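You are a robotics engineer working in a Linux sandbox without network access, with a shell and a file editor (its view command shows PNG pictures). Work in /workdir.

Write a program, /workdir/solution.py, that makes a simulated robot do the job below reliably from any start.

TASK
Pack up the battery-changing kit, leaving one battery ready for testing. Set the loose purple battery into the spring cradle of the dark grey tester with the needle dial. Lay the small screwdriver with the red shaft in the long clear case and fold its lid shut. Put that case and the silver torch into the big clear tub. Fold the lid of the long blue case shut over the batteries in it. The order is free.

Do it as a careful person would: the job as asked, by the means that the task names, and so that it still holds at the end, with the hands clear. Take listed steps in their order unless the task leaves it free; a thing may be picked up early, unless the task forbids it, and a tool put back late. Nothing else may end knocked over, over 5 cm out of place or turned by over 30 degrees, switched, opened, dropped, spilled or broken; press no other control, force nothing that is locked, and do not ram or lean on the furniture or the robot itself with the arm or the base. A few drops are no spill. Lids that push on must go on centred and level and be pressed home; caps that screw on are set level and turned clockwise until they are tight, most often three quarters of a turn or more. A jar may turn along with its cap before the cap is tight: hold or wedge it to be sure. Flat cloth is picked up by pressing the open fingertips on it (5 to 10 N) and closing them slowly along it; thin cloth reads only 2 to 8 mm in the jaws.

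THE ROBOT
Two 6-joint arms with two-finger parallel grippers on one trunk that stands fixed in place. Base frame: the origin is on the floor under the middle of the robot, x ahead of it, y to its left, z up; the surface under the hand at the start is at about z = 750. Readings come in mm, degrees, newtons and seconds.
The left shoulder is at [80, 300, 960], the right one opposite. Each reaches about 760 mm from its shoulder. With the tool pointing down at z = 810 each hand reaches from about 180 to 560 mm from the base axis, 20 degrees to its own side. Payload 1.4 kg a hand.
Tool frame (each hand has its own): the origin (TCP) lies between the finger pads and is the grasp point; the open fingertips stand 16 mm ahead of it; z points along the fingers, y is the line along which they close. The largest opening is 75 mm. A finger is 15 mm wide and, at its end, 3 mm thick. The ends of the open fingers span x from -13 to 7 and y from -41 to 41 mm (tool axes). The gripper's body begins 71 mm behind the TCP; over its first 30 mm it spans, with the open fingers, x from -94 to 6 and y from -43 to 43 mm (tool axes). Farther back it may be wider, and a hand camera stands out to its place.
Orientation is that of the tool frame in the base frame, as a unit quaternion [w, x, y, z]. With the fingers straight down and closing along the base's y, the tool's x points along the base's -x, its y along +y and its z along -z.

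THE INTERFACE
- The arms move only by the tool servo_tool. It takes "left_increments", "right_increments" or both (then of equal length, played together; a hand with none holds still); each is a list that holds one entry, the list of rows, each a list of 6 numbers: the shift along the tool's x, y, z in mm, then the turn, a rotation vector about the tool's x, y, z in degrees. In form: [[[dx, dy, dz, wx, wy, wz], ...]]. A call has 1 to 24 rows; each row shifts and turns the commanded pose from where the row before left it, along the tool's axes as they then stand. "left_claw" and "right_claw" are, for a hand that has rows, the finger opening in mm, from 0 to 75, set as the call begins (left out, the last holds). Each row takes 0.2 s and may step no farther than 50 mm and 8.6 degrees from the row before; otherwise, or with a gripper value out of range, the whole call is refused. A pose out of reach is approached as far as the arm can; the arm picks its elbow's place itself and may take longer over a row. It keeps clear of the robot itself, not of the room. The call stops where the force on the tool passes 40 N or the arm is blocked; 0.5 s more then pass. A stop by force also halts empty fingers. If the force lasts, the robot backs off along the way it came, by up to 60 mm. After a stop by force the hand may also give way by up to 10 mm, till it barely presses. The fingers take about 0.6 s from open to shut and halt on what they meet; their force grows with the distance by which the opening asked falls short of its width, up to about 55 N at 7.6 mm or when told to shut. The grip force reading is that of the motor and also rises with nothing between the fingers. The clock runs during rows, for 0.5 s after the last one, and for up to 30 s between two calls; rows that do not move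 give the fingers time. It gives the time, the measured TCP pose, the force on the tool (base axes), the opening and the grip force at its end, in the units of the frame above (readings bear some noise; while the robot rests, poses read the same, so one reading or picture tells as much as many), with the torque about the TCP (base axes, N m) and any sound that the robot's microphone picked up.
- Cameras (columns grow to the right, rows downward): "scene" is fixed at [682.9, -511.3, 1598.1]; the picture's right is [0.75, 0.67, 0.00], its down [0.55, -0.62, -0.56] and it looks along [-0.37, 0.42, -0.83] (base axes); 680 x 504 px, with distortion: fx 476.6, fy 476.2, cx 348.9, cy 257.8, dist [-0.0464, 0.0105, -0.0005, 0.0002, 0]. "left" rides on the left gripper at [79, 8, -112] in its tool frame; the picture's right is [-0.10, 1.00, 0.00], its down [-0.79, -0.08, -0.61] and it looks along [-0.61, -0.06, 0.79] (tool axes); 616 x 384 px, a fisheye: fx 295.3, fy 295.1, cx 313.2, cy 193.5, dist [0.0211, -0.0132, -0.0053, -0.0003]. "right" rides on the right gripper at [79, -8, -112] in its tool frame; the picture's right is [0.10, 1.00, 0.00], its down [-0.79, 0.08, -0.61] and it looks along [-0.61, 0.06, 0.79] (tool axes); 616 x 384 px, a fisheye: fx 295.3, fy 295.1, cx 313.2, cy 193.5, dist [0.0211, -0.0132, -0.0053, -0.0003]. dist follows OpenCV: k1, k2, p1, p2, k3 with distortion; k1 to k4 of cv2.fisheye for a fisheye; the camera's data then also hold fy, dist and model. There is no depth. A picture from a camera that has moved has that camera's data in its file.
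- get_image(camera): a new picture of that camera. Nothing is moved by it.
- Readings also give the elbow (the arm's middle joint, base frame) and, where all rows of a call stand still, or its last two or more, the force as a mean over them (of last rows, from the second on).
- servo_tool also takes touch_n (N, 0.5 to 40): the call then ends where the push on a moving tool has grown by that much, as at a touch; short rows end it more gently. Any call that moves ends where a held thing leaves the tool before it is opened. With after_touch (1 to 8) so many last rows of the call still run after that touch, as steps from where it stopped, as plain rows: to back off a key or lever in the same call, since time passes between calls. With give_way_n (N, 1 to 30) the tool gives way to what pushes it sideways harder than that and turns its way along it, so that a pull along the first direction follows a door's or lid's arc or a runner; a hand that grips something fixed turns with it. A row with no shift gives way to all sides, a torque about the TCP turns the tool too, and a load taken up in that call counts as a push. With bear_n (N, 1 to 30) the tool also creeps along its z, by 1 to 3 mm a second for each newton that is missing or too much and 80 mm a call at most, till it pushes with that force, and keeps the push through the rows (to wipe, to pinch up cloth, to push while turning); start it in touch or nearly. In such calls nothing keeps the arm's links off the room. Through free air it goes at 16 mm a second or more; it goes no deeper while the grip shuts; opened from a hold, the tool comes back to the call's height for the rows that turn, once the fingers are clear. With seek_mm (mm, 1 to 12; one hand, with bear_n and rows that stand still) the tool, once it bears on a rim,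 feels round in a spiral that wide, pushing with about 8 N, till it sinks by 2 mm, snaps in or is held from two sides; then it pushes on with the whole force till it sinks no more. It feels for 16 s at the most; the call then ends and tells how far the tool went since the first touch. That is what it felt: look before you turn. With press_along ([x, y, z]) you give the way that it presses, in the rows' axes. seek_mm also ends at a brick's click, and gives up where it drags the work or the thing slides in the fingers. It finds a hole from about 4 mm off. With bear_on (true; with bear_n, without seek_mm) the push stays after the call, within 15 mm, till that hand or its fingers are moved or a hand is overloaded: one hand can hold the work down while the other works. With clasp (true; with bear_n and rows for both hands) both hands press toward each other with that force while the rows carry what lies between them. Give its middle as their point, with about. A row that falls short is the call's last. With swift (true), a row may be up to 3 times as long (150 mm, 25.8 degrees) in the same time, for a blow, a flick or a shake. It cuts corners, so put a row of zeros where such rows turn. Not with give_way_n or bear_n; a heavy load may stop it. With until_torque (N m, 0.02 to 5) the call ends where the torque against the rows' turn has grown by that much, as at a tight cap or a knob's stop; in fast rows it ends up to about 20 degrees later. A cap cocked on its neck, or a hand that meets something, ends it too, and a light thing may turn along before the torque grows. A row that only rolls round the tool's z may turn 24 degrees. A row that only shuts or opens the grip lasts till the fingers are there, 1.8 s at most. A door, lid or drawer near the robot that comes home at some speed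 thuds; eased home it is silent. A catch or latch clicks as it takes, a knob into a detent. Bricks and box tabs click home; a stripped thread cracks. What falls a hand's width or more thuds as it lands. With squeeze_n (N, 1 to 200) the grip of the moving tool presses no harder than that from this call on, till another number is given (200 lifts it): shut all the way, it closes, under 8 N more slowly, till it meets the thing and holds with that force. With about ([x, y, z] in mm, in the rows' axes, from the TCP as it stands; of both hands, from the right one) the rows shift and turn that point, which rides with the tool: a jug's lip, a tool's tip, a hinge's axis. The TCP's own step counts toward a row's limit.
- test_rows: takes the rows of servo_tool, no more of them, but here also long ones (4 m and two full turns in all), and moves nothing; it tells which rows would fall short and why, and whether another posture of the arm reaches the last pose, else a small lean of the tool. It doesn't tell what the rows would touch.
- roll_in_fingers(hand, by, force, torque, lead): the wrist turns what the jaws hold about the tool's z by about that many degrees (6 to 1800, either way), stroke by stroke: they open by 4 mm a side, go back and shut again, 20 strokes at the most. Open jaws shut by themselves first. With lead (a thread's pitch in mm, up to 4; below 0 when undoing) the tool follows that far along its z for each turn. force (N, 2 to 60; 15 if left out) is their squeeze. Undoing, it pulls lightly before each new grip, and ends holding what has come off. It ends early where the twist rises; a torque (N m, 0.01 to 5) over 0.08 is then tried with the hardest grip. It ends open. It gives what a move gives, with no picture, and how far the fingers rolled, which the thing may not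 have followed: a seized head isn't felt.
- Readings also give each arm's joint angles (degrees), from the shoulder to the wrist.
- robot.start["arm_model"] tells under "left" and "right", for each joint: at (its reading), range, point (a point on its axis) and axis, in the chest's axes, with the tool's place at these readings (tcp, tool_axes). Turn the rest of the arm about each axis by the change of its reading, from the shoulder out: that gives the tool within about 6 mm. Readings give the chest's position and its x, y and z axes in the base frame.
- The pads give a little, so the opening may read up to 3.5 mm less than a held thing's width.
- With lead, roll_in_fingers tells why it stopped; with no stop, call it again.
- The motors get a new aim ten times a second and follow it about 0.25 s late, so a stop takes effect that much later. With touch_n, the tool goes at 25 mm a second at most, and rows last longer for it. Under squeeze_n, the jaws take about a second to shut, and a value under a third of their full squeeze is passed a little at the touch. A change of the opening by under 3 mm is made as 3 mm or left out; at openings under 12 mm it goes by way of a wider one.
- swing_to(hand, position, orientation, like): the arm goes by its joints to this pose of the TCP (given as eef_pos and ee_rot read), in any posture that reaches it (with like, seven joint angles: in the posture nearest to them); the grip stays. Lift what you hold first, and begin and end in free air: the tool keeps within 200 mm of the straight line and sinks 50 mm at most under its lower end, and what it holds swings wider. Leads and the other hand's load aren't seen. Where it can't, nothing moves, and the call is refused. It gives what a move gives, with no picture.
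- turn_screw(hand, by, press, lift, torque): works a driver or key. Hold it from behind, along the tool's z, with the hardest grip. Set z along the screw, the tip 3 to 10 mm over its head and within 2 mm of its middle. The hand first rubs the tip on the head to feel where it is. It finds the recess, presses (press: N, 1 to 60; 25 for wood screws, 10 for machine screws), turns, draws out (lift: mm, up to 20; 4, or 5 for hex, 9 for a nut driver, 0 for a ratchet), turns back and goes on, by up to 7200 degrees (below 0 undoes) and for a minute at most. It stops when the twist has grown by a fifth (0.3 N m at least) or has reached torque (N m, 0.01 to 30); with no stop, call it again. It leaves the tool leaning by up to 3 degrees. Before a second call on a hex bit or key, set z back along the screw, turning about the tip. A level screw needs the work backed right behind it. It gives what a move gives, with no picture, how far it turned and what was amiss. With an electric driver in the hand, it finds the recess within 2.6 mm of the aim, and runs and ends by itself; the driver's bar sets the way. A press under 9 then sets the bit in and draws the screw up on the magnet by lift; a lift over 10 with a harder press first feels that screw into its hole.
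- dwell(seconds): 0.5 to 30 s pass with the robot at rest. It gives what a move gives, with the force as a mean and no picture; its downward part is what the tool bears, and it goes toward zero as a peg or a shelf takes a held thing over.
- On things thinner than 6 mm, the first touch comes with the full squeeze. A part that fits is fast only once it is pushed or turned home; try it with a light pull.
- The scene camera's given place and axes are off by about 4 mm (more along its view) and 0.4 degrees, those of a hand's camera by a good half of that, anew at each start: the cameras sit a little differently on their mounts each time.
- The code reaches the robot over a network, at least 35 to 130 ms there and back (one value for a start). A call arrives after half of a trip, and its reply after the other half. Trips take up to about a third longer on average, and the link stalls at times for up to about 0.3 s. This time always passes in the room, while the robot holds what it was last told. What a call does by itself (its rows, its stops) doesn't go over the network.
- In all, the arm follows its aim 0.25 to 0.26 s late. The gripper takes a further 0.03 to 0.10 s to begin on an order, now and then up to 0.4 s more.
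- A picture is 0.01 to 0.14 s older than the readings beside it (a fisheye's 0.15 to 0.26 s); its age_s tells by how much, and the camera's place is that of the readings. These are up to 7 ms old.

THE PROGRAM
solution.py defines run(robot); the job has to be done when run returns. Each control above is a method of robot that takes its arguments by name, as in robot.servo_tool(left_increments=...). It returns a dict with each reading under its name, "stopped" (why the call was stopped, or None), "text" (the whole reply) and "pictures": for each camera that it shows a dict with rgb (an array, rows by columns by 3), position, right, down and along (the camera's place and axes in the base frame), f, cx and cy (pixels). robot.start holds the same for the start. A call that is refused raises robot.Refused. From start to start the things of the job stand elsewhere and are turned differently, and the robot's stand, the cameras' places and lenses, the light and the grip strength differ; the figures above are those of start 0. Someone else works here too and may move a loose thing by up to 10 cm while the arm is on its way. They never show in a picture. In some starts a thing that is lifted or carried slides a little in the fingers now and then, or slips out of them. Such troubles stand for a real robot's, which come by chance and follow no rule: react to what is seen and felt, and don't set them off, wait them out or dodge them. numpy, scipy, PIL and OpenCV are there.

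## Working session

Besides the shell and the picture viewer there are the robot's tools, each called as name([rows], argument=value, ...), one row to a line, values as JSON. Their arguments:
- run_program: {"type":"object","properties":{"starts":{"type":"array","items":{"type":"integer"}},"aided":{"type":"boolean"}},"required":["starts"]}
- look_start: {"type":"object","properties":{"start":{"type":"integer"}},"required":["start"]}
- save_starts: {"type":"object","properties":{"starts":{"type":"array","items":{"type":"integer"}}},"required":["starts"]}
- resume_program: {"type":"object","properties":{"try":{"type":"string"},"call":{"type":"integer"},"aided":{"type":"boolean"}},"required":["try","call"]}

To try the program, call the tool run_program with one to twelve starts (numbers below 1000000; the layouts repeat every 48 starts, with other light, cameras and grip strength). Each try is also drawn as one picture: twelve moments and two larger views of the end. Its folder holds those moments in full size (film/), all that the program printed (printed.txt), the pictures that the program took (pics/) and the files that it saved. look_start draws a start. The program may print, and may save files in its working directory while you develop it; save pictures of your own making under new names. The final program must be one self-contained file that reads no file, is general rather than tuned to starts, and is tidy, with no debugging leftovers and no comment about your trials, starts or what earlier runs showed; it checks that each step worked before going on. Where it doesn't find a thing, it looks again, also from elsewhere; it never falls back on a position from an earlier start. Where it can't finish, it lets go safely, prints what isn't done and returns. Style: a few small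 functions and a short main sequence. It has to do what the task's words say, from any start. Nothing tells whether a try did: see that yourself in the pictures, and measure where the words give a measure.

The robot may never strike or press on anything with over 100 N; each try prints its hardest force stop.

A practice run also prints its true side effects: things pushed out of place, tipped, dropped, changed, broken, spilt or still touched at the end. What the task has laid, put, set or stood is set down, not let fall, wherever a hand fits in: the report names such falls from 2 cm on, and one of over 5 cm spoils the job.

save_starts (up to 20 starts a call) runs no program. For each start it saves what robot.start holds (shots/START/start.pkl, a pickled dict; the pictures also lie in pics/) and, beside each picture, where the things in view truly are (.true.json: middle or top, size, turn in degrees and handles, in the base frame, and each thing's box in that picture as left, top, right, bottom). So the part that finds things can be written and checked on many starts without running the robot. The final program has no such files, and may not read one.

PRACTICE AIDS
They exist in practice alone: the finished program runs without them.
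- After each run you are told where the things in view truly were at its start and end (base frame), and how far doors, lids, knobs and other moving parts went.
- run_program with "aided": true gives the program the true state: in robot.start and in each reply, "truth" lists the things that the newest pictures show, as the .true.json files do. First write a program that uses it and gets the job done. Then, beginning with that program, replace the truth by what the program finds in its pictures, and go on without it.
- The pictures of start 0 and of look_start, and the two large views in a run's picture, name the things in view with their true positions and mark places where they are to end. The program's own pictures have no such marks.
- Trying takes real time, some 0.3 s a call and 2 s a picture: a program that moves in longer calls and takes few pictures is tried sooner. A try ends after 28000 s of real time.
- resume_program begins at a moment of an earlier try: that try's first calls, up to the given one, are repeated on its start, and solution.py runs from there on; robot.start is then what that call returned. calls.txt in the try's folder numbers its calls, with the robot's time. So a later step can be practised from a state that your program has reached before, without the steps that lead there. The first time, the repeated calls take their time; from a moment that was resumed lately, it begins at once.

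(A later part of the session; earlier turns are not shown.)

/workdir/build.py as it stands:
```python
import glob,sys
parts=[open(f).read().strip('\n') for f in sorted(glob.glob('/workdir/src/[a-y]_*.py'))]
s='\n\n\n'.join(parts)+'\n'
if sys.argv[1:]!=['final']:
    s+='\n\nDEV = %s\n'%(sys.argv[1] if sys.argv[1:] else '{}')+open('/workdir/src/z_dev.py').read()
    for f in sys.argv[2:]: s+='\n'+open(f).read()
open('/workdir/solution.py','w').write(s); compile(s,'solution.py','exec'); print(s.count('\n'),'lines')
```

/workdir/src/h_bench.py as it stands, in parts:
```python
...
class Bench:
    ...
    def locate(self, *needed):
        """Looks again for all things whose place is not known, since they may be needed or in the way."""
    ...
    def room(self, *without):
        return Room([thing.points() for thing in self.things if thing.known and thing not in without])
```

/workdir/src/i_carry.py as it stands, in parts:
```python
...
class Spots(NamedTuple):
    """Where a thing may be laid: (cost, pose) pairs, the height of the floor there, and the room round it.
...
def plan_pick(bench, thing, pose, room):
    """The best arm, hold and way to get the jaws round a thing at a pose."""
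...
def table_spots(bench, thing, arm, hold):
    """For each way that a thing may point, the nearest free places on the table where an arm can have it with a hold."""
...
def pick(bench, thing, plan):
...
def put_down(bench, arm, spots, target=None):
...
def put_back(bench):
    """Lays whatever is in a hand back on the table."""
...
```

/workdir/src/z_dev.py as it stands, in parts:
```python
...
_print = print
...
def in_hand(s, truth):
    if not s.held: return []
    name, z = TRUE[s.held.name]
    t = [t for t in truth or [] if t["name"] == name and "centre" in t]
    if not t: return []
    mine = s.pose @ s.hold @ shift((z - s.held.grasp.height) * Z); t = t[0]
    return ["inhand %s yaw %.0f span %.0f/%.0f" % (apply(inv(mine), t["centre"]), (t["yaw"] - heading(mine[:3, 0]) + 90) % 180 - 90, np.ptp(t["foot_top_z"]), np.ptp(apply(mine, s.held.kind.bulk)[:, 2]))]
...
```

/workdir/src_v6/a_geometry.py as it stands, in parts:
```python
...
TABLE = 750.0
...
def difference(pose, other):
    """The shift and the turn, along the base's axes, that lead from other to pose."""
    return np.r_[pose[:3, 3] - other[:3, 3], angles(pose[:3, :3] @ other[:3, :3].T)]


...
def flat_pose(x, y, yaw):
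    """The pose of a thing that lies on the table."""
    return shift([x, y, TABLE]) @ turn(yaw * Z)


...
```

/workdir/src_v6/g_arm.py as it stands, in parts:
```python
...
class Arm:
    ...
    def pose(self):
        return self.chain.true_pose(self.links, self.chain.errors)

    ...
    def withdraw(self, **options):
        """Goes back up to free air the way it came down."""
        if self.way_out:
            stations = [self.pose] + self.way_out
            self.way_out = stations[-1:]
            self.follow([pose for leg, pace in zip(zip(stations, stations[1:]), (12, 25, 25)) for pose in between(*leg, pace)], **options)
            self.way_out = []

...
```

```bash
cd /workdir && cat bl.sh; grep -n "== load_battery" -A14 runs/033_start38/log.txt | cut -c1-260 | head -40; cat src/z_dev.py | head -135
```

```text
# battery insertion part of a log
awk '/approach .* tester holding battery/{f=1} /^== stow/{if(f)exit} f{print}' runs/$1/log.txt | sed -n "${2:-1},${3:-999}p" | grep -v -E "scene|TUB|look [0-9]" | sed -E -e 's/ \| battery test>[^|]*//; s/\.0\b//g; s/ +/ /g; s/\[ /[/g; s/ lag \[[^]]*\]//; s/ own \[[^]]*\]//; s/ [0-9.]+s$//; s/\. / /g; s/\.\]/]/g; s/ t[0-9.]+ [lr] / /; s/ z \[[^]]*\] F/ F/; s/ yaw (-?[0-9]+) span [0-9]+\/[0-9]+//; s/tester sprin/spr/; s/battery>/B>/; s/tester>/T>/; s/,760,/,/' | cut -c1-${W:-170}
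112:== load_battery t 130.2 call 86
113- approach left battery holding None cost 9.9 goal (660.4 161.2 770.4) x [-46.5 -87.  -16.5] z [ 51.4 -11.3 -85. ]
114-  #87 t146.3 l (613.6 172.7 908.5) z [ 50.7 -11.5 -85.4] F [ 4.8 -0.4 -0.2] gap 74.9 0.1 
115-  #88 t147.2 l (613.6 172.7 908.1) z [ 50.7 -11.5 -85.4] F [-4.8  0.1 -0.7] gap 74.9 0.0 
116-   look 28 (#89) own [0.86, 0.3, 0.05, 0.03, -0.22, -0.02] matches 245 0.3s
117-   scene 29
118-   search ['TORCH'] (289.2 116.6 750.0) yaw 96.3 agree 0.30 moved [-60.1 200.4 163.1] 0.4s
119-   search ['BATTERY'] (674.1 173.4 750.0) yaw 56.4 agree 0.89 moved [-1.   1.2  0.1] 0.0s
120-  #91 t150.7 l (614.0 173.1 908.5) z [ 50.7 -11.4 -85.4] F [-2.1  0.4 -0.4] gap 25.3 0.1 
121-  #92 t153.0 l (643.8 166.4 798.5) z [ 51.6 -11.  -84.9] F [-3.9  1.1  1.1] gap 25.3 0.1 
122-   look 30 (#93) own [0.48, 0.16, 0.4, 0.06, -0.06, -0.05] matches 40 0.2s
123-   scene 31
124-   search ['BATTERY'] (674.0 172.8 750.0) yaw 56.5 agree 0.76 moved [-0.1 -0.6  0.1] 0.3s
125-   settled [ 1.6  0.5  1.1  0.1 -0.1  0. ] lag [ 0.3  0.5  0.2 -0.4  0.2  0.2]
126-  #95 t155.2 l (657.9 161.6 770.7) z [ 51.  -10.8 -85.3] F [-15.6   3.2   2.3] gap 25.3 0.0 
--
332:== load_battery t 380.0 call 239
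333-!! load_battery: neither hand can take the battery to its place
334-!! load_battery: neither hand can take the battery to its place
335-!! load_battery: neither hand can take the battery to its place
336-!! load_battery: neither hand can take the battery to its place
337-== state put_back at call 239
338-== put_back t 380.0 call 239
339-== state stand_clear at call 239
340-== stand_clear t 380.0 call 239
341-  #240 t405.7 r (187.8 -608.1 931.6) z [  2.8  -2.4 -99.9] F [ 1.8 -2.1  0.6] gap 37.8 0.2 
342-!! Not done: set the battery into the tester
343-end t 405.7 cpu 95.244390506 MB 326
# ---- dev hooks
import pickle, time, traceback, os
np.set_printoptions(precision=1, suppress=True, linewidth=220)
LOG, SHOTS, CALLS = open("log.txt", "w"), [], [0]
_print = print
def say(*a): _print(*a, file=LOG, flush=True)
def print(*a): _print(*a); say("!!", *a)
def short(p): return "(%.1f %.1f %.1f)" % tuple(p[:3, 3])
class Spy:
    def __init__(s, robot): s.r, s.start, s.Refused, s.truth, s.t = robot, robot.start, robot.Refused, None, 0
    def __getattr__(s, n):
        def f(**k):
            r = getattr(s.r, n)(**k); CALLS[0] += 1; s.truth = r.get("truth", s.truth); s.t = r.get("t", s.t); return r
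        return f
def wrap(owner, name, after):
    d = owner if isinstance(owner, dict) else None
    old = d[name] if d is not None else getattr(owner, name)
    def new(*a, **k):
        t = time.process_time(); r = old(*a, **k); after(r, time.process_time() - t, *a, **k); return r
    new.__name__ = name
    if d is not None: d[name] = new
    else: setattr(owner, name, new)
def watch(truth):
    return ["%s %s" % (t["name"][:9], "%s y%s ft%s" % (t["centre"], t["yaw"], t["foot_top_z"]) if "foot_top_z" in t else t["now"] if "now" in t else "%s y%s" % (t.get("top"), t.get("yaw")))
            for t in truth or [] if t["name"] in DEV.get("watch", [])]
LAST = {}
def changes(truth):
    out = []
    for i, t in enumerate(truth or []):
        if t["name"] == "new battery" or "duster" in t["name"]: continue
        now = (t["now"],) if "now" in t else (*t.get("centre", t.get("top")), t.get("yaw", 0))
        key = t["name"], "now" in t, "centre" in t
        if key == ("clear case", False, False): continue
        if key in LAST and np.abs(np.subtract(now, LAST[key])).max() > (0.25 if "now" in t else 1.1):
            out.append("%s>%s%s" % (t["name"].replace("doubtful ", "").replace("small ", "").replace("clear plastic ", "").replace("clear case", "case").replace(" cradle", "")[:12], ",".join("%g" % a for a in now), "/%g" % np.ptp(t["foot_top_z"]) if "foot_top_z" in t else ""))
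        elif key in LAST: continue
        LAST[key] = now
    return out
TRUE = {"screwdriver": ("small screwdriver", 7), "torch": ("torch", 22), "battery": ("doubtful battery", 7), "clear case": ("clear case", 9.5)}
def in_hand(s, truth):
    if not s.held: return []
    name, z = TRUE[s.held.name]
    t = [t for t in truth or [] if t["name"] == name and "centre" in t]
    if not t: return []
    mine = s.pose @ s.hold @ shift((z - s.held.grasp.height) * Z); t = t[0]
    return ["inhand %s yaw %.0f span %.0f/%.0f" % (apply(inv(mine), t["centre"]), (t["yaw"] - heading(mine[:3, 0]) + 90) % 180 - 90, np.ptp(t["foot_top_z"]), np.ptp(apply(mine, s.held.kind.bulk)[:, 2]))]
_note = Arm.note
def note(s, reply):
    _note(s, reply)
    if hasattr(s, "aim"):
        extra = [l for l in reply["text"].splitlines() if not l.startswith(("left_", "right_", "t:", "chest", "truth")) and l.strip() and "joints allow" not in l]
        extra += changes(reply.get("truth")) + in_hand(s, reply.get("truth"))
        p = s.pose
        say("  #%d t%.1f %s" % (CALLS[0], reply["t"], s.side[0]), short(p), "z", p[:3, 2] * 100, "F", np.array(reply[s.side + "_contact_force"]), "gap", s.gap, reply[s.side + "_gripper_force"], " | ".join(extra)[:300])
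Arm.note = note
wrap(Arm, "press", lambda r, t, s, goal, force: say("   pressed", force, difference(s.pose, goal)))
wrap(Arm, "settle", lambda r, t, s, goal, **k: say("   settled", difference(s.pose, goal), "lag", (s.aim - s.motors).round(2)))
def _shot(v, t, b, arm=None):
    SHOTS.append(dict(view=v, call=CALLS[0], side=arm and arm.side, truth=b.robot.truth, gap=arm and arm.gap, held=arm and arm.held and arm.held.name, hold=arm and arm.hold,
                      things={x.name: x.pose for x in b.things}))
    for old in SHOTS[:-1]: freeze(old, keep=True)
def freeze(d, keep=False):
    v = d.get("view")
    if v is not None:
        d.update(lens=v.lens, pose=v.pose, links=v.links, own=v.own_error, errors=v.chain and v.chain.errors.copy())
        if not keep or v.grain is not None or len(SHOTS) > 12: d.pop("view")
wrap(Bench, "picture", _shot)
wrap(Bench, "overlook", lambda v, t, b: say("   scene %d" % (len(SHOTS) - 1)))
wrap(Bench, "look", lambda v, t, b, arm=None: say("   look %d (#%d) own" % (len(SHOTS) - 1, CALLS[0]), v.own_error.round(2).tolist(), "matches", sum(len(m) for k, m in b.calibration.matches.items() if v in k), "%.1fs" % t, *changes(b.robot.truth)))
wrap(globals(), "search", lambda r, t, kind, views, area, base, hints=(), freedoms=None: say("   search", [n for n, k in globals().items() if k is kind][:1], short(r.pose), "yaw %.1f agree %.2f" % (heading(r.pose[:3, 0]), r.agreement), "moved", difference(r.pose, hints[0])[[0, 1, 5]] if len(hints) else "", "%.1fs" % t))
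def _true_off(b):
    T={t["name"]:t for t in b.robot.truth or []}
    if "doubtful battery" not in T or "tester cradle" not in T: return ""
    c=T["tester cradle"]; t=T["doubtful battery"]
    return "TRUE %s yaw %g span %g" % (apply(inv(flat_pose(*c["top"][:2],c["yaw"])),t["centre"])-[0,0,17], t["yaw"]-c["yaw"], np.ptp(t["foot_top_z"]))
wrap(globals(), "inspect_cradle", lambda r, t, b: say("   OFF", *off_seat(b), _true_off(b), "drift", b.tester.drift))
wrap(globals(), "meet_plate", lambda r, t, b, *a: say("   PLATE grip", short(inv(r)), "was", short(inv(a[1])), _true_off(b)))
wrap(globals(), "let_go", lambda r, t, arm, base: base > TABLE + 9 and say("   LET GO", _true_off(arm)))
wrap(globals(), "rises_freely", lambda r, t, *a: say("   FREE", r))
def _route(r): return "NONE" if not r else "cost %.1f" % r.cost + ("" if r.goal is None else " goal " + short(r.goal) + " x %s z %s" % (r.goal[:3, 0] * 100, r.goal[:3, 2] * 100))
_approach = approach
def approach(bench, arm, thing, route, *a, **k):
    say(" approach", arm.side, thing and thing.name, "holding", arm.held and arm.held.name, _route(route)); return _approach(bench, arm, thing, route, *a, **k)
def save_state(bench, name):
    robot = bench.robot; C = bench.calibration
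    ix = {v: i for i, v in enumerate(C.views)}
    state = dict(call=CALLS[0], chains=[vars(a.chain) for a in bench.arms],
                 arms=[dict(aim=a.aim, way_out=a.way_out, held=a.held and a.held.name, hold=a.hold) for a in bench.arms],
                 views=[(v.lens, v.chain and C.chains.index(v.chain), v.links, v.own_error, v.pose, np.packbits(v.clear > 0)) for v in C.views], n=len(C.survey),
                 matches={(ix[a], ix[b]): m for (a, b), m in C.matches.items()}, area=bench.area, drift={t.name: t.drift for t in bench.things}, contents=[t.name for t in bench.tub.contents], at_work=bench.at_work and bench.at_work.side,
                 things={t.name: (t.pose, t.known, [n for n, k in globals().items() if k is t.kind][0]) for t in bench.things})
    while os.path.exists("state_%s.pkl" % name): name += "_"
    pickle.dump(state, open("state_%s.pkl" % name, "wb")); say("== state", name, "at call", CALLS[0])
def load_state(robot, path):
    st = pickle.load(open(path, "rb")); CALLS[0] = st["call"]
    bench = Bench.__new__(Bench); _init = Chain.__init__
    chains = dict(zip(("left", "right"), st["chains"]))
    Chain.__init__ = lambda s, start, side: vars(s).update(chains[side])
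    bench.__init__(robot); Chain.__init__ = _init
    bench.things = [t for t in bench.things if t.name in st["things"]]
    for t in bench.things: t.pose, t.known, k = st["things"][t.name]; t.kind = globals()[k]; t.known = bool(t.known)
    for a, d in zip(bench.arms, st["arms"]):
        a.aim, a.way_out = d["aim"], d["way_out"]; a.take(next((t for t in bench.things if t.name == d["held"]), None), d["hold"])
    C = bench.calibration = Calibration.__new__(Calibration); C.chains = [a.chain for a in bench.arms]; C.views = []
    for lens, c, links, own, pose, clear in st["views"]:
        v = View(lens); v.chain, v.links, v.own_error, v.pose = None if c is None else C.chains[c], links, own, pose
        v.clear = np.uint8(np.unpackbits(clear)[:v.red.size].reshape(v.red.shape)); map_grain(v); C.views.append(v)
    C.survey = C.views[:st["n"]]; C.matches = {(C.views[i], C.views[j]): m for (i, j), m in st["matches"].items()}
    for t in bench.things: t.drift = st.get("drift", {}).get(t.name, t.drift)
    bench.tub.contents = [t for t in bench.things if t.name in st.get("contents", [])]
    bench.area = st["area"]; bench.at_work = next((a for a in bench.arms if a.side == st["at_work"]), None)
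    return bench
_attempt = attempt
def attempt(bench, step, *a, **k):
    if DEV.get("states") and bench.calibration: save_state(bench, step.__name__)
    say("==", step.__name__, "t", bench.robot.t, "call", CALLS[0]); return _attempt(bench, step, *a, **k)
_run = run
def run(robot):
    robot = Spy(robot)
    try:
        if DEV.get("steps"):
            if DEV.get("resume"): bench = load_state(robot, DEV["resume"])
            else: bench = Bench(robot); bench.survey()
            for name in DEV["steps"]: attempt(bench, globals()[name], DEV.get("tries", 2))
        else: _run(robot)
    except Exception: print(traceback.format_exc())
    finally:
        for d in SHOTS: freeze(d)
        pickle.dump((robot.start, SHOTS), open("shots.pkl", "wb")); say("end t", robot.t, "cpu", time.process_time(), "MB", __import__("resource").getrusage(0).ru_maxrss // 1024)
```

```bash
cd /workdir && sed -n 126,150p runs/033_start38/log.txt | cut -c1-240; cat > ex10.py <<'EOF'
def exp(bench):
    battery, tester = bench.battery, bench.tester
    home = battery.pose
    for i in range(7):
        bench.locate(battery)
        plan = plan_pick(bench, battery, battery.pose, bench.room(battery))
        arm = plan.arm
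        line = plan.route.goal
        roll = np.degrees(np.arcsin(abs(line[2, 1])))
        try:
            pick(bench, battery, plan)
            arm.withdraw()
            _print("roll %.0f" % roll, "hold", arm.hold[:3, 3], "gap", arm.gap, *in_hand(arm, bench.robot.truth))
            put_down(bench, arm, Spots([(0, home)], TABLE, bench.room(battery)))
        except Trouble as e:
            _print("roll %.0f" % roll, e)
EOF
python3 build.py "dict(resume='/workdir/runs/033_start38/state_load_battery.pkl', steps=['exp'], tries=1)" ex10.py; grep "state load_battery" runs/033_start38/log.txt
```

```text
  #95 t155.2 l (657.9 161.6 770.7) z [ 51.  -10.8 -85.3] F [-15.6   3.2   2.3] gap 25.3 0.0 
   settled [-1.3 -0.1  0.2  0.3  0.3 -0.1] lag [ 0.3  0.7 -0.2 -0.3  0.1  0.5]
  #96 t156.2 l (657.9 161.6 771.7) z [ 50.9 -10.8 -85.4] F [-4.7  1.   1. ] gap 25.3 0.1 
  #97 t158.2 l (660.3 160.1 775.3) z [ 51.7 -11.7 -84.8] F [ 0.6 -0.9  0.5] gap 0.0 2.6 stopped in row 1 (left hand): the held thing left the tool; the commanded pose is now the measured one | battery>713,144,757,58/20
  #98 t159.1 l (659.2 160.2 773.6) z [ 51.5 -11.6 -84.9] F [ 2.6 -0.4  0.4] gap 0.0 1.8 
  #99 t160.1 l (658.7 160.3 773.0) z [ 51.3 -11.6 -85.1] F [-0.3  0.5  0.8] gap 0.0 2.5 
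  #100 t161.1 l (658.7 160.3 773.0) z [ 51.1 -11.5 -85.2] F [-1.5  0.8  0.5] gap 25.0 0.0 
!! load_battery: the jaws missed the battery
  #101 t163.3 l (613.6 171.6 907.8) z [ 50.9 -11.2 -85.3] F [ 4.  -0.7 -2.2] gap 25.0 0.0 
  #102 t164.1 l (614.2 171.5 907.1) z [ 51.2 -11.2 -85.2] F [ 2.2 -1.9  0.6] gap 25.0 0.0 
  #103 t168.1 l (457.0 155.9 950.1) z [ 25.    9.5 -96.4] F [ 3.5 -0.7 -0.5] gap 74.9 0.0 
   look 32 (#104) own [-0.04, -0.34, -0.02, -0.02, -0.01, 0.1] matches 440 0.3s
  #105 t170.9 l (498.4 318.6 947.6) z [ 37.2  -0.4 -92.8] F [ 4.4 -0.7  0.6] gap 74.9 0.0 
   look 33 (#106) own [0.22, -0.36, -0.19, -0.1, -0.05, -0.01] matches 419 0.3s
   scene 34
   search ['BATTERY'] (718.8 146.2 750.0) yaw 58.7 agree 0.79 moved [ 44.8 -26.6   2.1] 0.6s
!! load_battery: neither hand can take the battery to its place
!! load_battery: neither hand can take the battery to its place
!! load_battery: neither hand can take the battery to its place
== state put_back at call 107
== put_back t 170.9 call 107
== state stow_case at call 107
== stow_case t 170.9 call 107
 approach left clear case holding None cost 0.0 goal (516.2 183.2 771.9) x [-97.9  -6.5 -19.1] z [ 19.    1.3 -98.2]
  #108 t195.6 l (508.9 183.0 906.0) z [ 18.8   1.4 -98.2] F [-6.2  1.7 -0.1] gap 74.9 0.0 
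1953 lines
== state load_battery at call 86
== state load_battery at call 239
```

resume_program(try="033_start38", call=86, aided=true)

```text
start 38: the program ran to its end; ended at 131 s after 0 calls; force stops 0; side effects: none; picture: runs/035_start38/film.png
truly, at the start (base frame, mm): doubtful battery middle [669.0, 171.0, 757.0], turned 56.0 degrees; tester cradle top [654.0, 76.0, 760.0], turned -90.0 degrees; small screwdriver middle [347.0, 150.0, 757.0], turned -89.0 degrees; clear case top [487.0, 179.0, 754.0], turned -177.0 degrees; clear case lid middle [490.0, 136.0, 804.0], turned to 95.0 degrees (shut 0.0, open 95.0); clear case middle [487.0, 179.0, 759.0], turned -177.0 degrees; clear plastic tub middle [581.0, -137.0, 808.0], turned -95.0 degrees; torch middle [344.0, -84.0, 772.0], turned -68.0 degrees; blue case lid middle [533.0, -411.0, 808.0], turned to 90.0 degrees (shut 0.0, open 95.0); new battery middle [470.0, -345.0, 761.0], turned -88.0 degrees; new battery middle [486.0, -347.0, 761.0], turned -91.0 degrees; new battery middle [503.0, -353.0, 761.0], turned 94.0 degrees; blue case middle [490.0, -411.0, 760.0], turned -90.0 degrees; notebook middle [680.0, -480.0, 756.0], turned -6.0 degrees; test button middle [678.0, 79.0, 773.0], slid to -0.0 (shut 0.0, open 3.0); battery tester middle [690.0, 79.0, 764.0], turned -90.0 degrees
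truly, at the end (base frame, mm): doubtful battery middle [669.0, 171.0, 757.0], turned 56.0 degrees; tester cradle top [654.0, 76.0, 760.0], turned -90.0 degrees; small screwdriver middle [485.0, 187.0, 761.0], turned -177.0 degrees; clear case top [487.0, 180.0, 754.0], turned -177.0 degrees; clear case lid middle [487.0, 181.0, 774.0], turned to -0.0 degrees (shut 0.0, open 95.0); clear case middle [487.0, 180.0, 759.0], turned -177.0 degrees; clear plastic tub middle [581.0, -137.0, 808.0], turned -95.0 degrees; torch middle [344.0, -84.0, 772.0], turned -68.0 degrees; blue case lid middle [489.0, -411.0, 775.0], turned to -0.0 degrees (shut 0.0, open 95.0); test button middle [678.0, 79.0, 773.0], slid to -0.0 (shut 0.0, open 3.0); battery tester middle [690.0, 79.0, 764.0], turned -90.0 degrees; blue case middle [490.0, -411.0, 760.0], turned -90.0 degrees; new battery middle [470.0, -345.0, 761.0], turned -88.0 degrees; new battery middle [486.0, -347.0, 761.0], turned -91.0 degrees; new battery middle [503.0, -353.0, 761.0], turned 94.0 degrees
truly, parts that move: clear case lid turns from 0 (shut) to 95 (open) degrees: 95 at the start, -0 to 95 on the way, -0 at the end; blue case lid turns from 0 (shut) to 95 (open) degrees: 90 at the start, -0 to 90 on the way, -0 at the end; test button slides from 0 (shut) to 3 (open) mm: -0 at the start, -0 to -0 on the way, -0 at the end
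exp: neither hand reaches the battery
```

```bash
cd /workdir && grep "== state" runs/033_start38/log.txt | head; python3 build.py "dict(resume='/workdir/runs/033_start38/state_shut_clear_case.pkl', steps=['shut_clear_case','exp'], tries=1)" ex10.py
```

```text
== state shut_blue_case at call 25
== state stow_screwdriver at call 39
== state shut_clear_case at call 72
== state load_battery at call 86
== state put_back at call 107
== state stow_case at call 107
== state stow_torch at call 167
== state return_tub at call 239
== state load_battery at call 239
== state put_back at call 239
1953 lines
```

resume_program(try="033_start38", call=72, aided=true)

```text
start 38: the program ran to its end; ended at 164 s after 40 calls; force stops 0; side effects: none; picture: runs/036_start38/film.png
truly, at the start (base frame, mm): doubtful battery middle [669.0, 171.0, 757.0], turned 56.0 degrees; tester cradle top [654.0, 76.0, 760.0], turned -90.0 degrees; small screwdriver middle [347.0, 150.0, 757.0], turned -89.0 degrees; clear case top [487.0, 179.0, 754.0], turned -177.0 degrees; clear case lid middle [490.0, 136.0, 804.0], turned to 95.0 degrees (shut 0.0, open 95.0); clear case middle [487.0, 179.0, 759.0], turned -177.0 degrees; clear plastic tub middle [581.0, -137.0, 808.0], turned -95.0 degrees; torch middle [344.0, -84.0, 772.0], turned -68.0 degrees; blue case lid middle [533.0, -411.0, 808.0], turned to 90.0 degrees (shut 0.0, open 95.0); new battery middle [470.0, -345.0, 761.0], turned -88.0 degrees; new battery middle [486.0, -347.0, 761.0], turned -91.0 degrees; new battery middle [503.0, -353.0, 761.0], turned 94.0 degrees; blue case middle [490.0, -411.0, 760.0], turned -90.0 degrees; notebook middle [680.0, -480.0, 756.0], turned -6.0 degrees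; test button middle [678.0, 79.0, 773.0], slid to -0.0 (shut 0.0, open 3.0); battery tester middle [690.0, 79.0, 764.0], turned -90.0 degrees
truly, at the end (base frame, mm): doubtful battery middle [694.0, 153.0, 757.0], turned 55.0 degrees; tester cradle top [654.0, 76.0, 760.0], turned -90.0 degrees; small screwdriver middle [485.0, 188.0, 761.0], turned -177.0 degrees; clear case top [487.0, 180.0, 754.0], turned -177.0 degrees; clear case lid middle [487.0, 181.0, 774.0], turned to -0.0 degrees (shut 0.0, open 95.0); clear case middle [487.0, 180.0, 759.0], turned -177.0 degrees; clear plastic tub middle [581.0, -137.0, 808.0], turned -95.0 degrees; torch middle [344.0, -84.0, 772.0], turned -68.0 degrees; blue case lid middle [489.0, -411.0, 775.0], turned to -0.0 degrees (shut 0.0, open 95.0); test button middle [678.0, 79.0, 773.0], slid to -0.0 (shut 0.0, open 3.0); battery tester middle [690.0, 79.0, 764.0], turned -90.0 degrees; blue case middle [490.0, -411.0, 760.0], turned -90.0 degrees; new battery middle [470.0, -345.0, 761.0], turned -88.0 degrees; new battery middle [486.0, -347.0, 761.0], turned -91.0 degrees; new battery middle [503.0, -353.0, 761.0], turned 94.0 degrees
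truly, parts that move: clear case lid turns from 0 (shut) to 95 (open) degrees: 95 at the start, -0 to 95 on the way, -0 at the end; blue case lid turns from 0 (shut) to 95 (open) degrees: 90 at the start, -0 to 90 on the way, -0 at the end; test button slides from 0 (shut) to 3 (open) mm: -0 at the start, -0 to -0 on the way, -0 at the end; pink case lid turns from 0 (shut) to 95 (open) degrees: -0 at the start, -0 to -0 on the way, -0 at the end
roll 30 hold [-11.8   0.   10.7] gap 13.1 inhand [-5.8  2.1 -1.5] yaw 0 span 16/14
exp: neither hand reaches the battery
```

```bash
cd /workdir && grep -n "== exp" -A70 runs/036_start38/log.txt | grep -v "scene\|search \['TORCH" | cut -c1-230
```

```text
21:== exp t 130.2 call 86
22- approach left battery holding None cost 9.8 goal (676.6 185.7 770.0) x [55.4 83.2  0. ] z [ 41.6 -27.7 -86.6]
23-  #87 t135.1 l (633.8 199.5 912.2) z [ 41.5 -28.2 -86.5] F [ 0.  -1.   1.8] gap 74.9 0.0 
24-  #88 t135.9 l (633.8 199.7 911.9) z [ 41.5 -28.1 -86.5] F [-5.4  1.2 -1.2] gap 74.9 0.1 
25-   look 4 (#89) own [0.12, 0.39, 0.58, -0.03, -0.05, 0.01] matches 219 0.2s
28-   search ['BATTERY'] (674.2 174.1 750.0) yaw 56.1 agree 0.89 moved [-0.9  1.8 -0.3] 0.0s
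29-  #91 t137.6 l (633.9 200.0 912.2) z [ 41.7 -28.  -86.5] F [-1.5 -0.3 -0.2] gap 74.9 0.0 
30-  #92 t140.2 l (634.0 200.0 912.5) z [ 41.7 -28.  -86.5] F [-1.7 -0.1 -0.8] gap 25.3 0.0 
31-  #93 t142.4 l (661.5 197.3 798.1) z [ 41.2 -27.8 -86.8] F [-6.8  0.6  1.4] gap 25.3 0.1 
32-   look 6 (#94) own [0.09, 0.37, 0.44, 0.03, -0.02, -0.01] matches 134 0.2s
34-   search ['BATTERY'] (674.2 173.9 750.0) yaw 56.3 agree 0.79 moved [-0.1 -0.2  0.2] 0.2s
35-   settled [ 0.3  1.1  0.7 -0.   0.4  0. ] lag [-0.3  0.4  0.6 -1.2 -0.1 -0.5]
36-  #96 t144.6 l (674.4 188.1 770.3) z [ 41.6 -28.  -86.5] F [-11.6   2.7   3. ] gap 25.3 0.1 
37-   settled [-1.2  0.7  0.3 -0.1 -0.1 -0.2] lag [ 0.5  1.2 -1.4 -0.1  0.6  0.5]
38-  #97 t146.2 l (674.0 188.4 768.7) z [ 41.2 -27.8 -86.8] F [-2.7 -0.2  3.4] gap 25.3 0.0 
39-   pressed [-0. -0. -2.] [-1.6  1.   0.7 -0.2  0.3  0.2]
40-  #98 t147.8 l (673.6 188.5 766.2) z [ 40.9 -27.8 -86.9] F [-11.3   1.8   3.9] gap 13.1 30.3 battery>669,171,757,58/16
41-  #99 t150.0 l (630.3 201.0 905.6) z [ 39.8 -27.3 -87.6] F [ 2.1 -0.4 -2.1] gap 13.1 31.0 battery>624,184,894,57/16 | inhand [-5.8  2.1 -1.5] yaw 0 span 16/14
42- approach left None holding battery cost 2.3 goal (676.6 185.5 769.9) x [55.6 83.1 -0.4] z [ 47.5 -32.2 -81.9]
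43-  #100 t151.6 l (660.7 196.4 909.4) z [ 47.3 -32.  -82.1] F [-2.5  1.1  0.6] gap 13.1 30.3 battery>656,179,899,57/15 | inhand [-5.2  1.3 -1.1] yaw 1 span 15/14
44-  #101 t152.4 l (660.7 196.4 909.2) z [ 47.1 -32.  -82.2] F [-2.7  0.3 -0.5] gap 13.1 30.2 inhand [-5.2  1.1 -0.9] yaw 1 span 15/14
45-   look 8 (#102) own [-0.05, 0.13, 0.37, 0.06, 0.01, 0.07] matches 203 0.2s
48-  #104 t155.3 l (658.0 195.9 793.1) z [ 46.5 -32.2 -82.4] F [ 0.4 -0.2  1.3] gap 13.1 30.2 battery>654,179,783,57/15 | inhand [-4.4  0.8 -1.2] yaw 1 span 15/14
49-  #105 t156.1 l (661.1 196.1 794.4) z [ 47.2 -32.  -82.2] F [-6.7  0.3  1.4] gap 13.1 30.8 battery>657,179,784,57/15 | inhand [-4.6  0.9 -1.3] yaw 1 span 15/14
50-   settled [-0.3  0.3 -1.7  0.2  0.2 -0.1] lag [-0.   0.5 -0.1 -1.   0.3 -0.2]
51-  #106 t157.5 l (672.8 185.9 767.5) z [ 46.5 -31.7 -82.6] F [-7.3  2.4  1.2] gap 13.1 29.9 battery>668,169,758,57/15 | inhand [-4.9  0.9 -0.2] yaw 1 span 15/14
52-  #107 t158.3 l (678.5 183.7 770.2) z [ 47.8 -32.7 -81.5] F [-6.2  0.8  0.3] gap 13.1 30.4 battery>674,167,760,57/15 | inhand [-4.5  1.4 -0.9] yaw 1 span 15/14
53-  #108 t159.2 l (675.0 185.4 767.9) z [ 46.8 -31.8 -82.4] F [13.  -2.1 -3. ] gap 13.1 31.1 battery>671,169,757,57/15 | inhand [-4.1  1.4 -1.5] yaw 1 span 15/14
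54-   settled [-1.5 -0.1 -2.   0.3  0.4 -0.1] lag [-0.4 -0.8  0.4 -0.3  0.2 -0.1]
55-  #109 t160.2 l (674.9 185.4 767.5) z [ 46.5 -31.8 -82.7] F [0.8 0.  0.1] gap 13.1 30.9 
56-  #110 t161.2 l (677.3 184.3 770.3) z [ 47.3 -32.3 -82. ] F [-0.5 -0.2  0.3] gap 18.9 0.1 battery>691,155,757,55/18
57-  #111 t163.8 l (661.1 196.1 906.7) z [ 47.1 -32.1 -82.2] F [ 1.  -0.2 -1.4] gap 18.9 0.0 battery>694,153,757,55/20
58-   look 10 (#112) own [-0.02, -0.13, 0.07, -0.0, 0.04, -0.01] matches 214 0.2s
59-   search ['BATTERY'] (699.4 155.2 750.0) yaw 54.9 agree 0.87 moved [ 25.9 -17.   -1.3] 0.1s
60-!! exp: neither hand reaches the battery
61-end t 163.8 cpu 4.441603271 MB 259
```

```bash
cd /workdir && cat > ex10.py <<'EOF'
def exp(bench):
    battery, tester = bench.battery, bench.tester
    home = battery.pose
    free = battery.grasp
    for i in range(9):
        bench.locate(battery)
        battery.grasp = free._replace(rolls=(30,))
        plan = plan_pick(bench, battery, battery.pose, bench.room(battery))
        arm = plan.arm
        line = plan.route.goal
        roll = np.degrees(np.arcsin(abs(line[2, 1])))
        try:
            pick(bench, battery, plan)
            arm.withdraw()
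            _print("roll %.0f" % roll, "hold", arm.hold[:3, 3], "gap", arm.gap, *in_hand(arm, bench.robot.truth))
            goal = flat_pose(615 + 5 * (i % 3), 255 + 10 * (i % 2), 56 + 15 * (i % 4))
            put_down(bench, arm, Spots([(0, goal)], TABLE, bench.room(battery)))
            _print("    rolled", difference(battery.pose, goal)[:2])
        except Trouble as e:
            _print("roll %.0f" % roll, e)
EOF
python3 build.py "dict(resume='/workdir/runs/033_start38/state_shut_clear_case.pkl', steps=['shut_clear_case','exp'], tries=1)" ex10.py
```

```text
1957 lines
```

resume_program(try="033_start38", call=72, aided=true)

```text
start 38: the program ran to its end; ended at 177 s after 53 calls; force stops 0; side effects: doubtful cell is still touched; picture: runs/037_start38/film.png
truly, at the start (base frame, mm): doubtful battery middle [669.0, 171.0, 757.0], turned 56.0 degrees; tester cradle top [654.0, 76.0, 760.0], turned -90.0 degrees; small screwdriver middle [347.0, 150.0, 757.0], turned -89.0 degrees; clear case top [487.0, 179.0, 754.0], turned -177.0 degrees; clear case lid middle [490.0, 136.0, 804.0], turned to 95.0 degrees (shut 0.0, open 95.0); clear case middle [487.0, 179.0, 759.0], turned -177.0 degrees; clear plastic tub middle [581.0, -137.0, 808.0], turned -95.0 degrees; torch middle [344.0, -84.0, 772.0], turned -68.0 degrees; blue case lid middle [533.0, -411.0, 808.0], turned to 90.0 degrees (shut 0.0, open 95.0); new battery middle [470.0, -345.0, 761.0], turned -88.0 degrees; new battery middle [486.0, -347.0, 761.0], turned -91.0 degrees; new battery middle [503.0, -353.0, 761.0], turned 94.0 degrees; blue case middle [490.0, -411.0, 760.0], turned -90.0 degrees; notebook middle [680.0, -480.0, 756.0], turned -6.0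 degrees; test button middle [678.0, 79.0, 773.0], slid to -0.0 (shut 0.0, open 3.0); battery tester middle [690.0, 79.0, 764.0], turned -90.0 degrees
truly, at the end (base frame, mm): doubtful battery middle [235.0, 24.0, 945.0], turned 158.0 degrees; tester cradle top [654.0, 76.0, 760.0], turned -90.0 degrees; small screwdriver middle [485.0, 187.0, 761.0], turned -177.0 degrees; clear case top [487.0, 180.0, 754.0], turned -177.0 degrees; clear case lid middle [487.0, 181.0, 774.0], turned to -0.0 degrees (shut 0.0, open 95.0); clear case middle [487.0, 180.0, 759.0], turned -177.0 degrees; clear plastic tub middle [581.0, -137.0, 808.0], turned -95.0 degrees; torch middle [344.0, -84.0, 772.0], turned -68.0 degrees; blue case lid middle [489.0, -411.0, 775.0], turned to -0.0 degrees (shut 0.0, open 95.0); blue case middle [490.0, -411.0, 760.0], turned -90.0 degrees; new battery middle [470.0, -345.0, 761.0], turned -88.0 degrees; new battery middle [486.0, -347.0, 761.0], turned -91.0 degrees; new battery middle [503.0, -353.0, 761.0], turned 94.0 degrees
truly, parts that move: clear case lid turns from 0 (shut) to 95 (open) degrees: 95 at the start, -0 to 95 on the way, -0 at the end; blue case lid turns from 0 (shut) to 95 (open) degrees: 90 at the start, -0 to 90 on the way, -0 at the end; test button slides from 0 (shut) to 3 (open) mm: -0 at the start, -0 to -0 on the way, -0 at the end; pink case lid turns from 0 (shut) to 95 (open) degrees: -0 at the start, -0 to -0 on the way, -0 at the end; reverse button slides from 0 (shut) to 2 (open) mm: -0 at the start, -0 to -0 on the way, -0 at the end; forward button slides from 0 (shut) to 2 (open) mm: -0 at the start, -0 to -0 on the way, -0 at the end
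roll 30 hold [-11.1   0.   10.9] gap 13.1 inhand [-4.6  1.5 -0.7] yaw -1 span 15/14
roll 30 there is no way to lay the battery down as it is held
roll 30 the battery is not where it was
exp: neither hand reaches the battery
```

```bash
cd /workdir && cat > ex10.py <<'EOF'
def exp(bench):
    battery, tester = bench.battery, bench.tester
    free = battery.grasp
    for i in range(9):
        bench.locate(battery)
        battery.grasp = free._replace(rolls=(30,))
        plan = plan_pick(bench, battery, battery.pose, bench.room(battery))
        arm = plan.arm
        line = plan.route.goal
        roll = np.degrees(np.arcsin(abs(line[2, 1])))
        try:
            pick(bench, battery, plan)
            arm.withdraw()
            _print("roll %.0f" % roll, "hold", arm.hold[:3, 3], "gap", arm.gap, *in_hand(arm, bench.robot.truth))
            battery.pose = flat_pose(560, 330, 56 + 25 * (i % 4))
            put_down(bench, arm, table_spots(bench, battery, arm, arm.hold))
            _print("    at", battery.pose[:2, 3])
        except Trouble as e:
            _print("roll %.0f" % roll, e)
            put_back(bench)
EOF
python3 build.py "dict(resume='/workdir/runs/033_start38/state_shut_clear_case.pkl', steps=['shut_clear_case','exp'], tries=1)" ex10.py
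```

```text
1957 lines
```

resume_program(try="033_start38", call=72, aided=true)

```text
start 38: the program ran to its end; ended at 418 s after 230 calls; force stops 0; side effects: none; picture: runs/038_start38/film.png
truly, at the start (base frame, mm): doubtful battery middle [669.0, 171.0, 757.0], turned 56.0 degrees; tester cradle top [654.0, 76.0, 760.0], turned -90.0 degrees; small screwdriver middle [347.0, 150.0, 757.0], turned -89.0 degrees; clear case top [487.0, 179.0, 754.0], turned -177.0 degrees; clear case lid middle [490.0, 136.0, 804.0], turned to 95.0 degrees (shut 0.0, open 95.0); clear case middle [487.0, 179.0, 759.0], turned -177.0 degrees; clear plastic tub middle [581.0, -137.0, 808.0], turned -95.0 degrees; torch middle [344.0, -84.0, 772.0], turned -68.0 degrees; blue case lid middle [533.0, -411.0, 808.0], turned to 90.0 degrees (shut 0.0, open 95.0); new battery middle [470.0, -345.0, 761.0], turned -88.0 degrees; new battery middle [486.0, -347.0, 761.0], turned -91.0 degrees; new battery middle [503.0, -353.0, 761.0], turned 94.0 degrees; blue case middle [490.0, -411.0, 760.0], turned -90.0 degrees; notebook middle [680.0, -480.0, 756.0], turned -6.0 degrees; test button middle [678.0, 79.0, 773.0], slid to -0.0 (shut 0.0, open 3.0); battery tester middle [690.0, 79.0, 764.0], turned -90.0 degrees
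truly, at the end (base frame, mm): doubtful battery middle [551.0, 318.0, 757.0], turned 80.0 degrees; tester cradle top [654.0, 76.0, 760.0], turned -90.0 degrees; small screwdriver middle [485.0, 187.0, 761.0], turned -177.0 degrees; clear case top [487.0, 180.0, 754.0], turned -177.0 degrees; clear case lid middle [487.0, 181.0, 774.0], turned to -0.0 degrees (shut 0.0, open 95.0); clear case middle [487.0, 180.0, 759.0], turned -177.0 degrees; clear plastic tub middle [581.0, -137.0, 808.0], turned -95.0 degrees; torch middle [344.0, -84.0, 772.0], turned -68.0 degrees; blue case lid middle [489.0, -411.0, 775.0], turned to -0.0 degrees (shut 0.0, open 95.0); test button middle [678.0, 79.0, 773.0], slid to -0.0 (shut 0.0, open 3.0); battery tester middle [690.0, 79.0, 764.0], turned -90.0 degrees; plush bee middle [767.0, 467.0, 778.0]; blue case middle [490.0, -411.0, 760.0], turned -90.0 degrees; new battery middle [470.0, -345.0, 761.0], turned -88.0 degrees; new battery middle [486.0, -347.0, 761.0], turned -91.0 degrees; new battery middle [503.0, -353.0, 761.0], turned 94.0 degrees
truly, parts that move: clear case lid turns from 0 (shut) to 95 (open) degrees: 95 at the start, -0 to 95 on the way, -0 at the end; blue case lid turns from 0 (shut) to 95 (open) degrees: 90 at the start, -0 to 90 on the way, -0 at the end; test button slides from 0 (shut) to 3 (open) mm: -0 at the start, -0 to -0 on the way, -0 at the end; reverse button slides from 0 (shut) to 2 (open) mm: -0 at the start, -0 to -0 on the way, -0 at the end; pink case lid turns from 0 (shut) to 95 (open) degrees: -0 at the start, -0 to -0 on the way, -0 at the end; tester needle turns from -50 (shut) to 50 (open) degrees: -50 at the start, -50 to -50 on the way, -50 at the end; tester cradle spring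 slides from 0 (shut) to 6 (open) mm: -0 at the start, -0 to -0 on the way, -0 at the end; forward button slides from 0 (shut) to 2 (open) mm: -0 at the start, -0 to -0 on the way, -0 at the end
roll 30 hold [-10.7   0.   10.1] gap 13.1 inhand [-6.1  1.7 -0.9] yaw -1 span 16/14
    at [552.4 319. ]
roll 30 hold [-12.5   0.   12.4] gap 13.1 inhand [-1.8  3.1  0.8] yaw 0 span 17/15
    at [552.7 320.2]
roll 30 hold [-11.3   0.   12.3] gap 13.1 inhand [-0.4  2.8 -0. ] yaw -0 span 21/15
    at [553.7 322. ]
roll 30 hold [-12.4   0.   12. ] gap 13.1 inhand [-0.7  3.7  1.7] yaw -0 span 19/15
    at [555.3 321.4]
roll 30 hold [16.4  0.  11.6] gap 12.8 inhand [-0.5  3.7  0.6] yaw -0 span 17/14
    at [555.7 320.4]
roll 30 hold [-13.4   0.   12.7] gap 13.1 inhand [-0.8  3.1  0.4] yaw -0 span 19/14
    at [553.4 321.1]
roll 30 hold [-12.9   0.   11.8] gap 13.1 inhand [-0.7  2.6 -0.4] yaw -0 span 21/14
    at [552.7 320.4]
roll 30 hold [-13.1   0.   12.2] gap 13.1 inhand [0.  4.  1.2] yaw -1 span 16/14
    at [556.1 321.3]
roll 30 hold [17.3  0.  11.5] gap 13.1 inhand [-0.8  4.3  0.8] yaw 1 span 21/15
    at [555.7 320.2]
```

```bash
cd /workdir && python3 build.py "dict(states=1)" && python3 fake.py - 0 1 2>&1 | tail -8; cat par.sh; wc -l fake.py
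```

```text
1936 lines
       ~~~~~~~~~~~~^^^^^^^^^^^^^^^^^^^^^^^^^^^^^^^^^^^^^^^^^^^^
  File "/workdir/src/j_steps.py", line 213, in rises_freely
    if not came_along(apply(bench.tester.pose, block((-50, -22, 20), (50, 18, 20), 1)), before, bench.look(arm)):
           ~~~~~~~~~~^^^^^^^^^^^^^^^^^^^^^^^^^^^^^^^^^^^^^^^^^^^^^^^^^^^^^^^^^^^^^^^^^^^^^^^^^^^^^^^^^^^^^^^^^^^
  File "/workdir/src/f_finding.py", line 137, in came_along
    carried, stayed = before.project(points), after.project(points)
                      ^^^^^^^^^^^^^^
AttributeError: 'NoneType' object has no attribute 'project'
export OMP_NUM_THREADS=1 OPENBLAS_NUM_THREADS=1
timeout 550 python3 $1 0 > o1.txt 2>&1 & timeout 550 python3 $1 1 > o2.txt 2>&1; wait; cat o1.txt o2.txt > o.txt; grep -v " ok " o.txt | tail -25 | cut -c1-200; grep -c " ok " o.txt
51 fake.py
```

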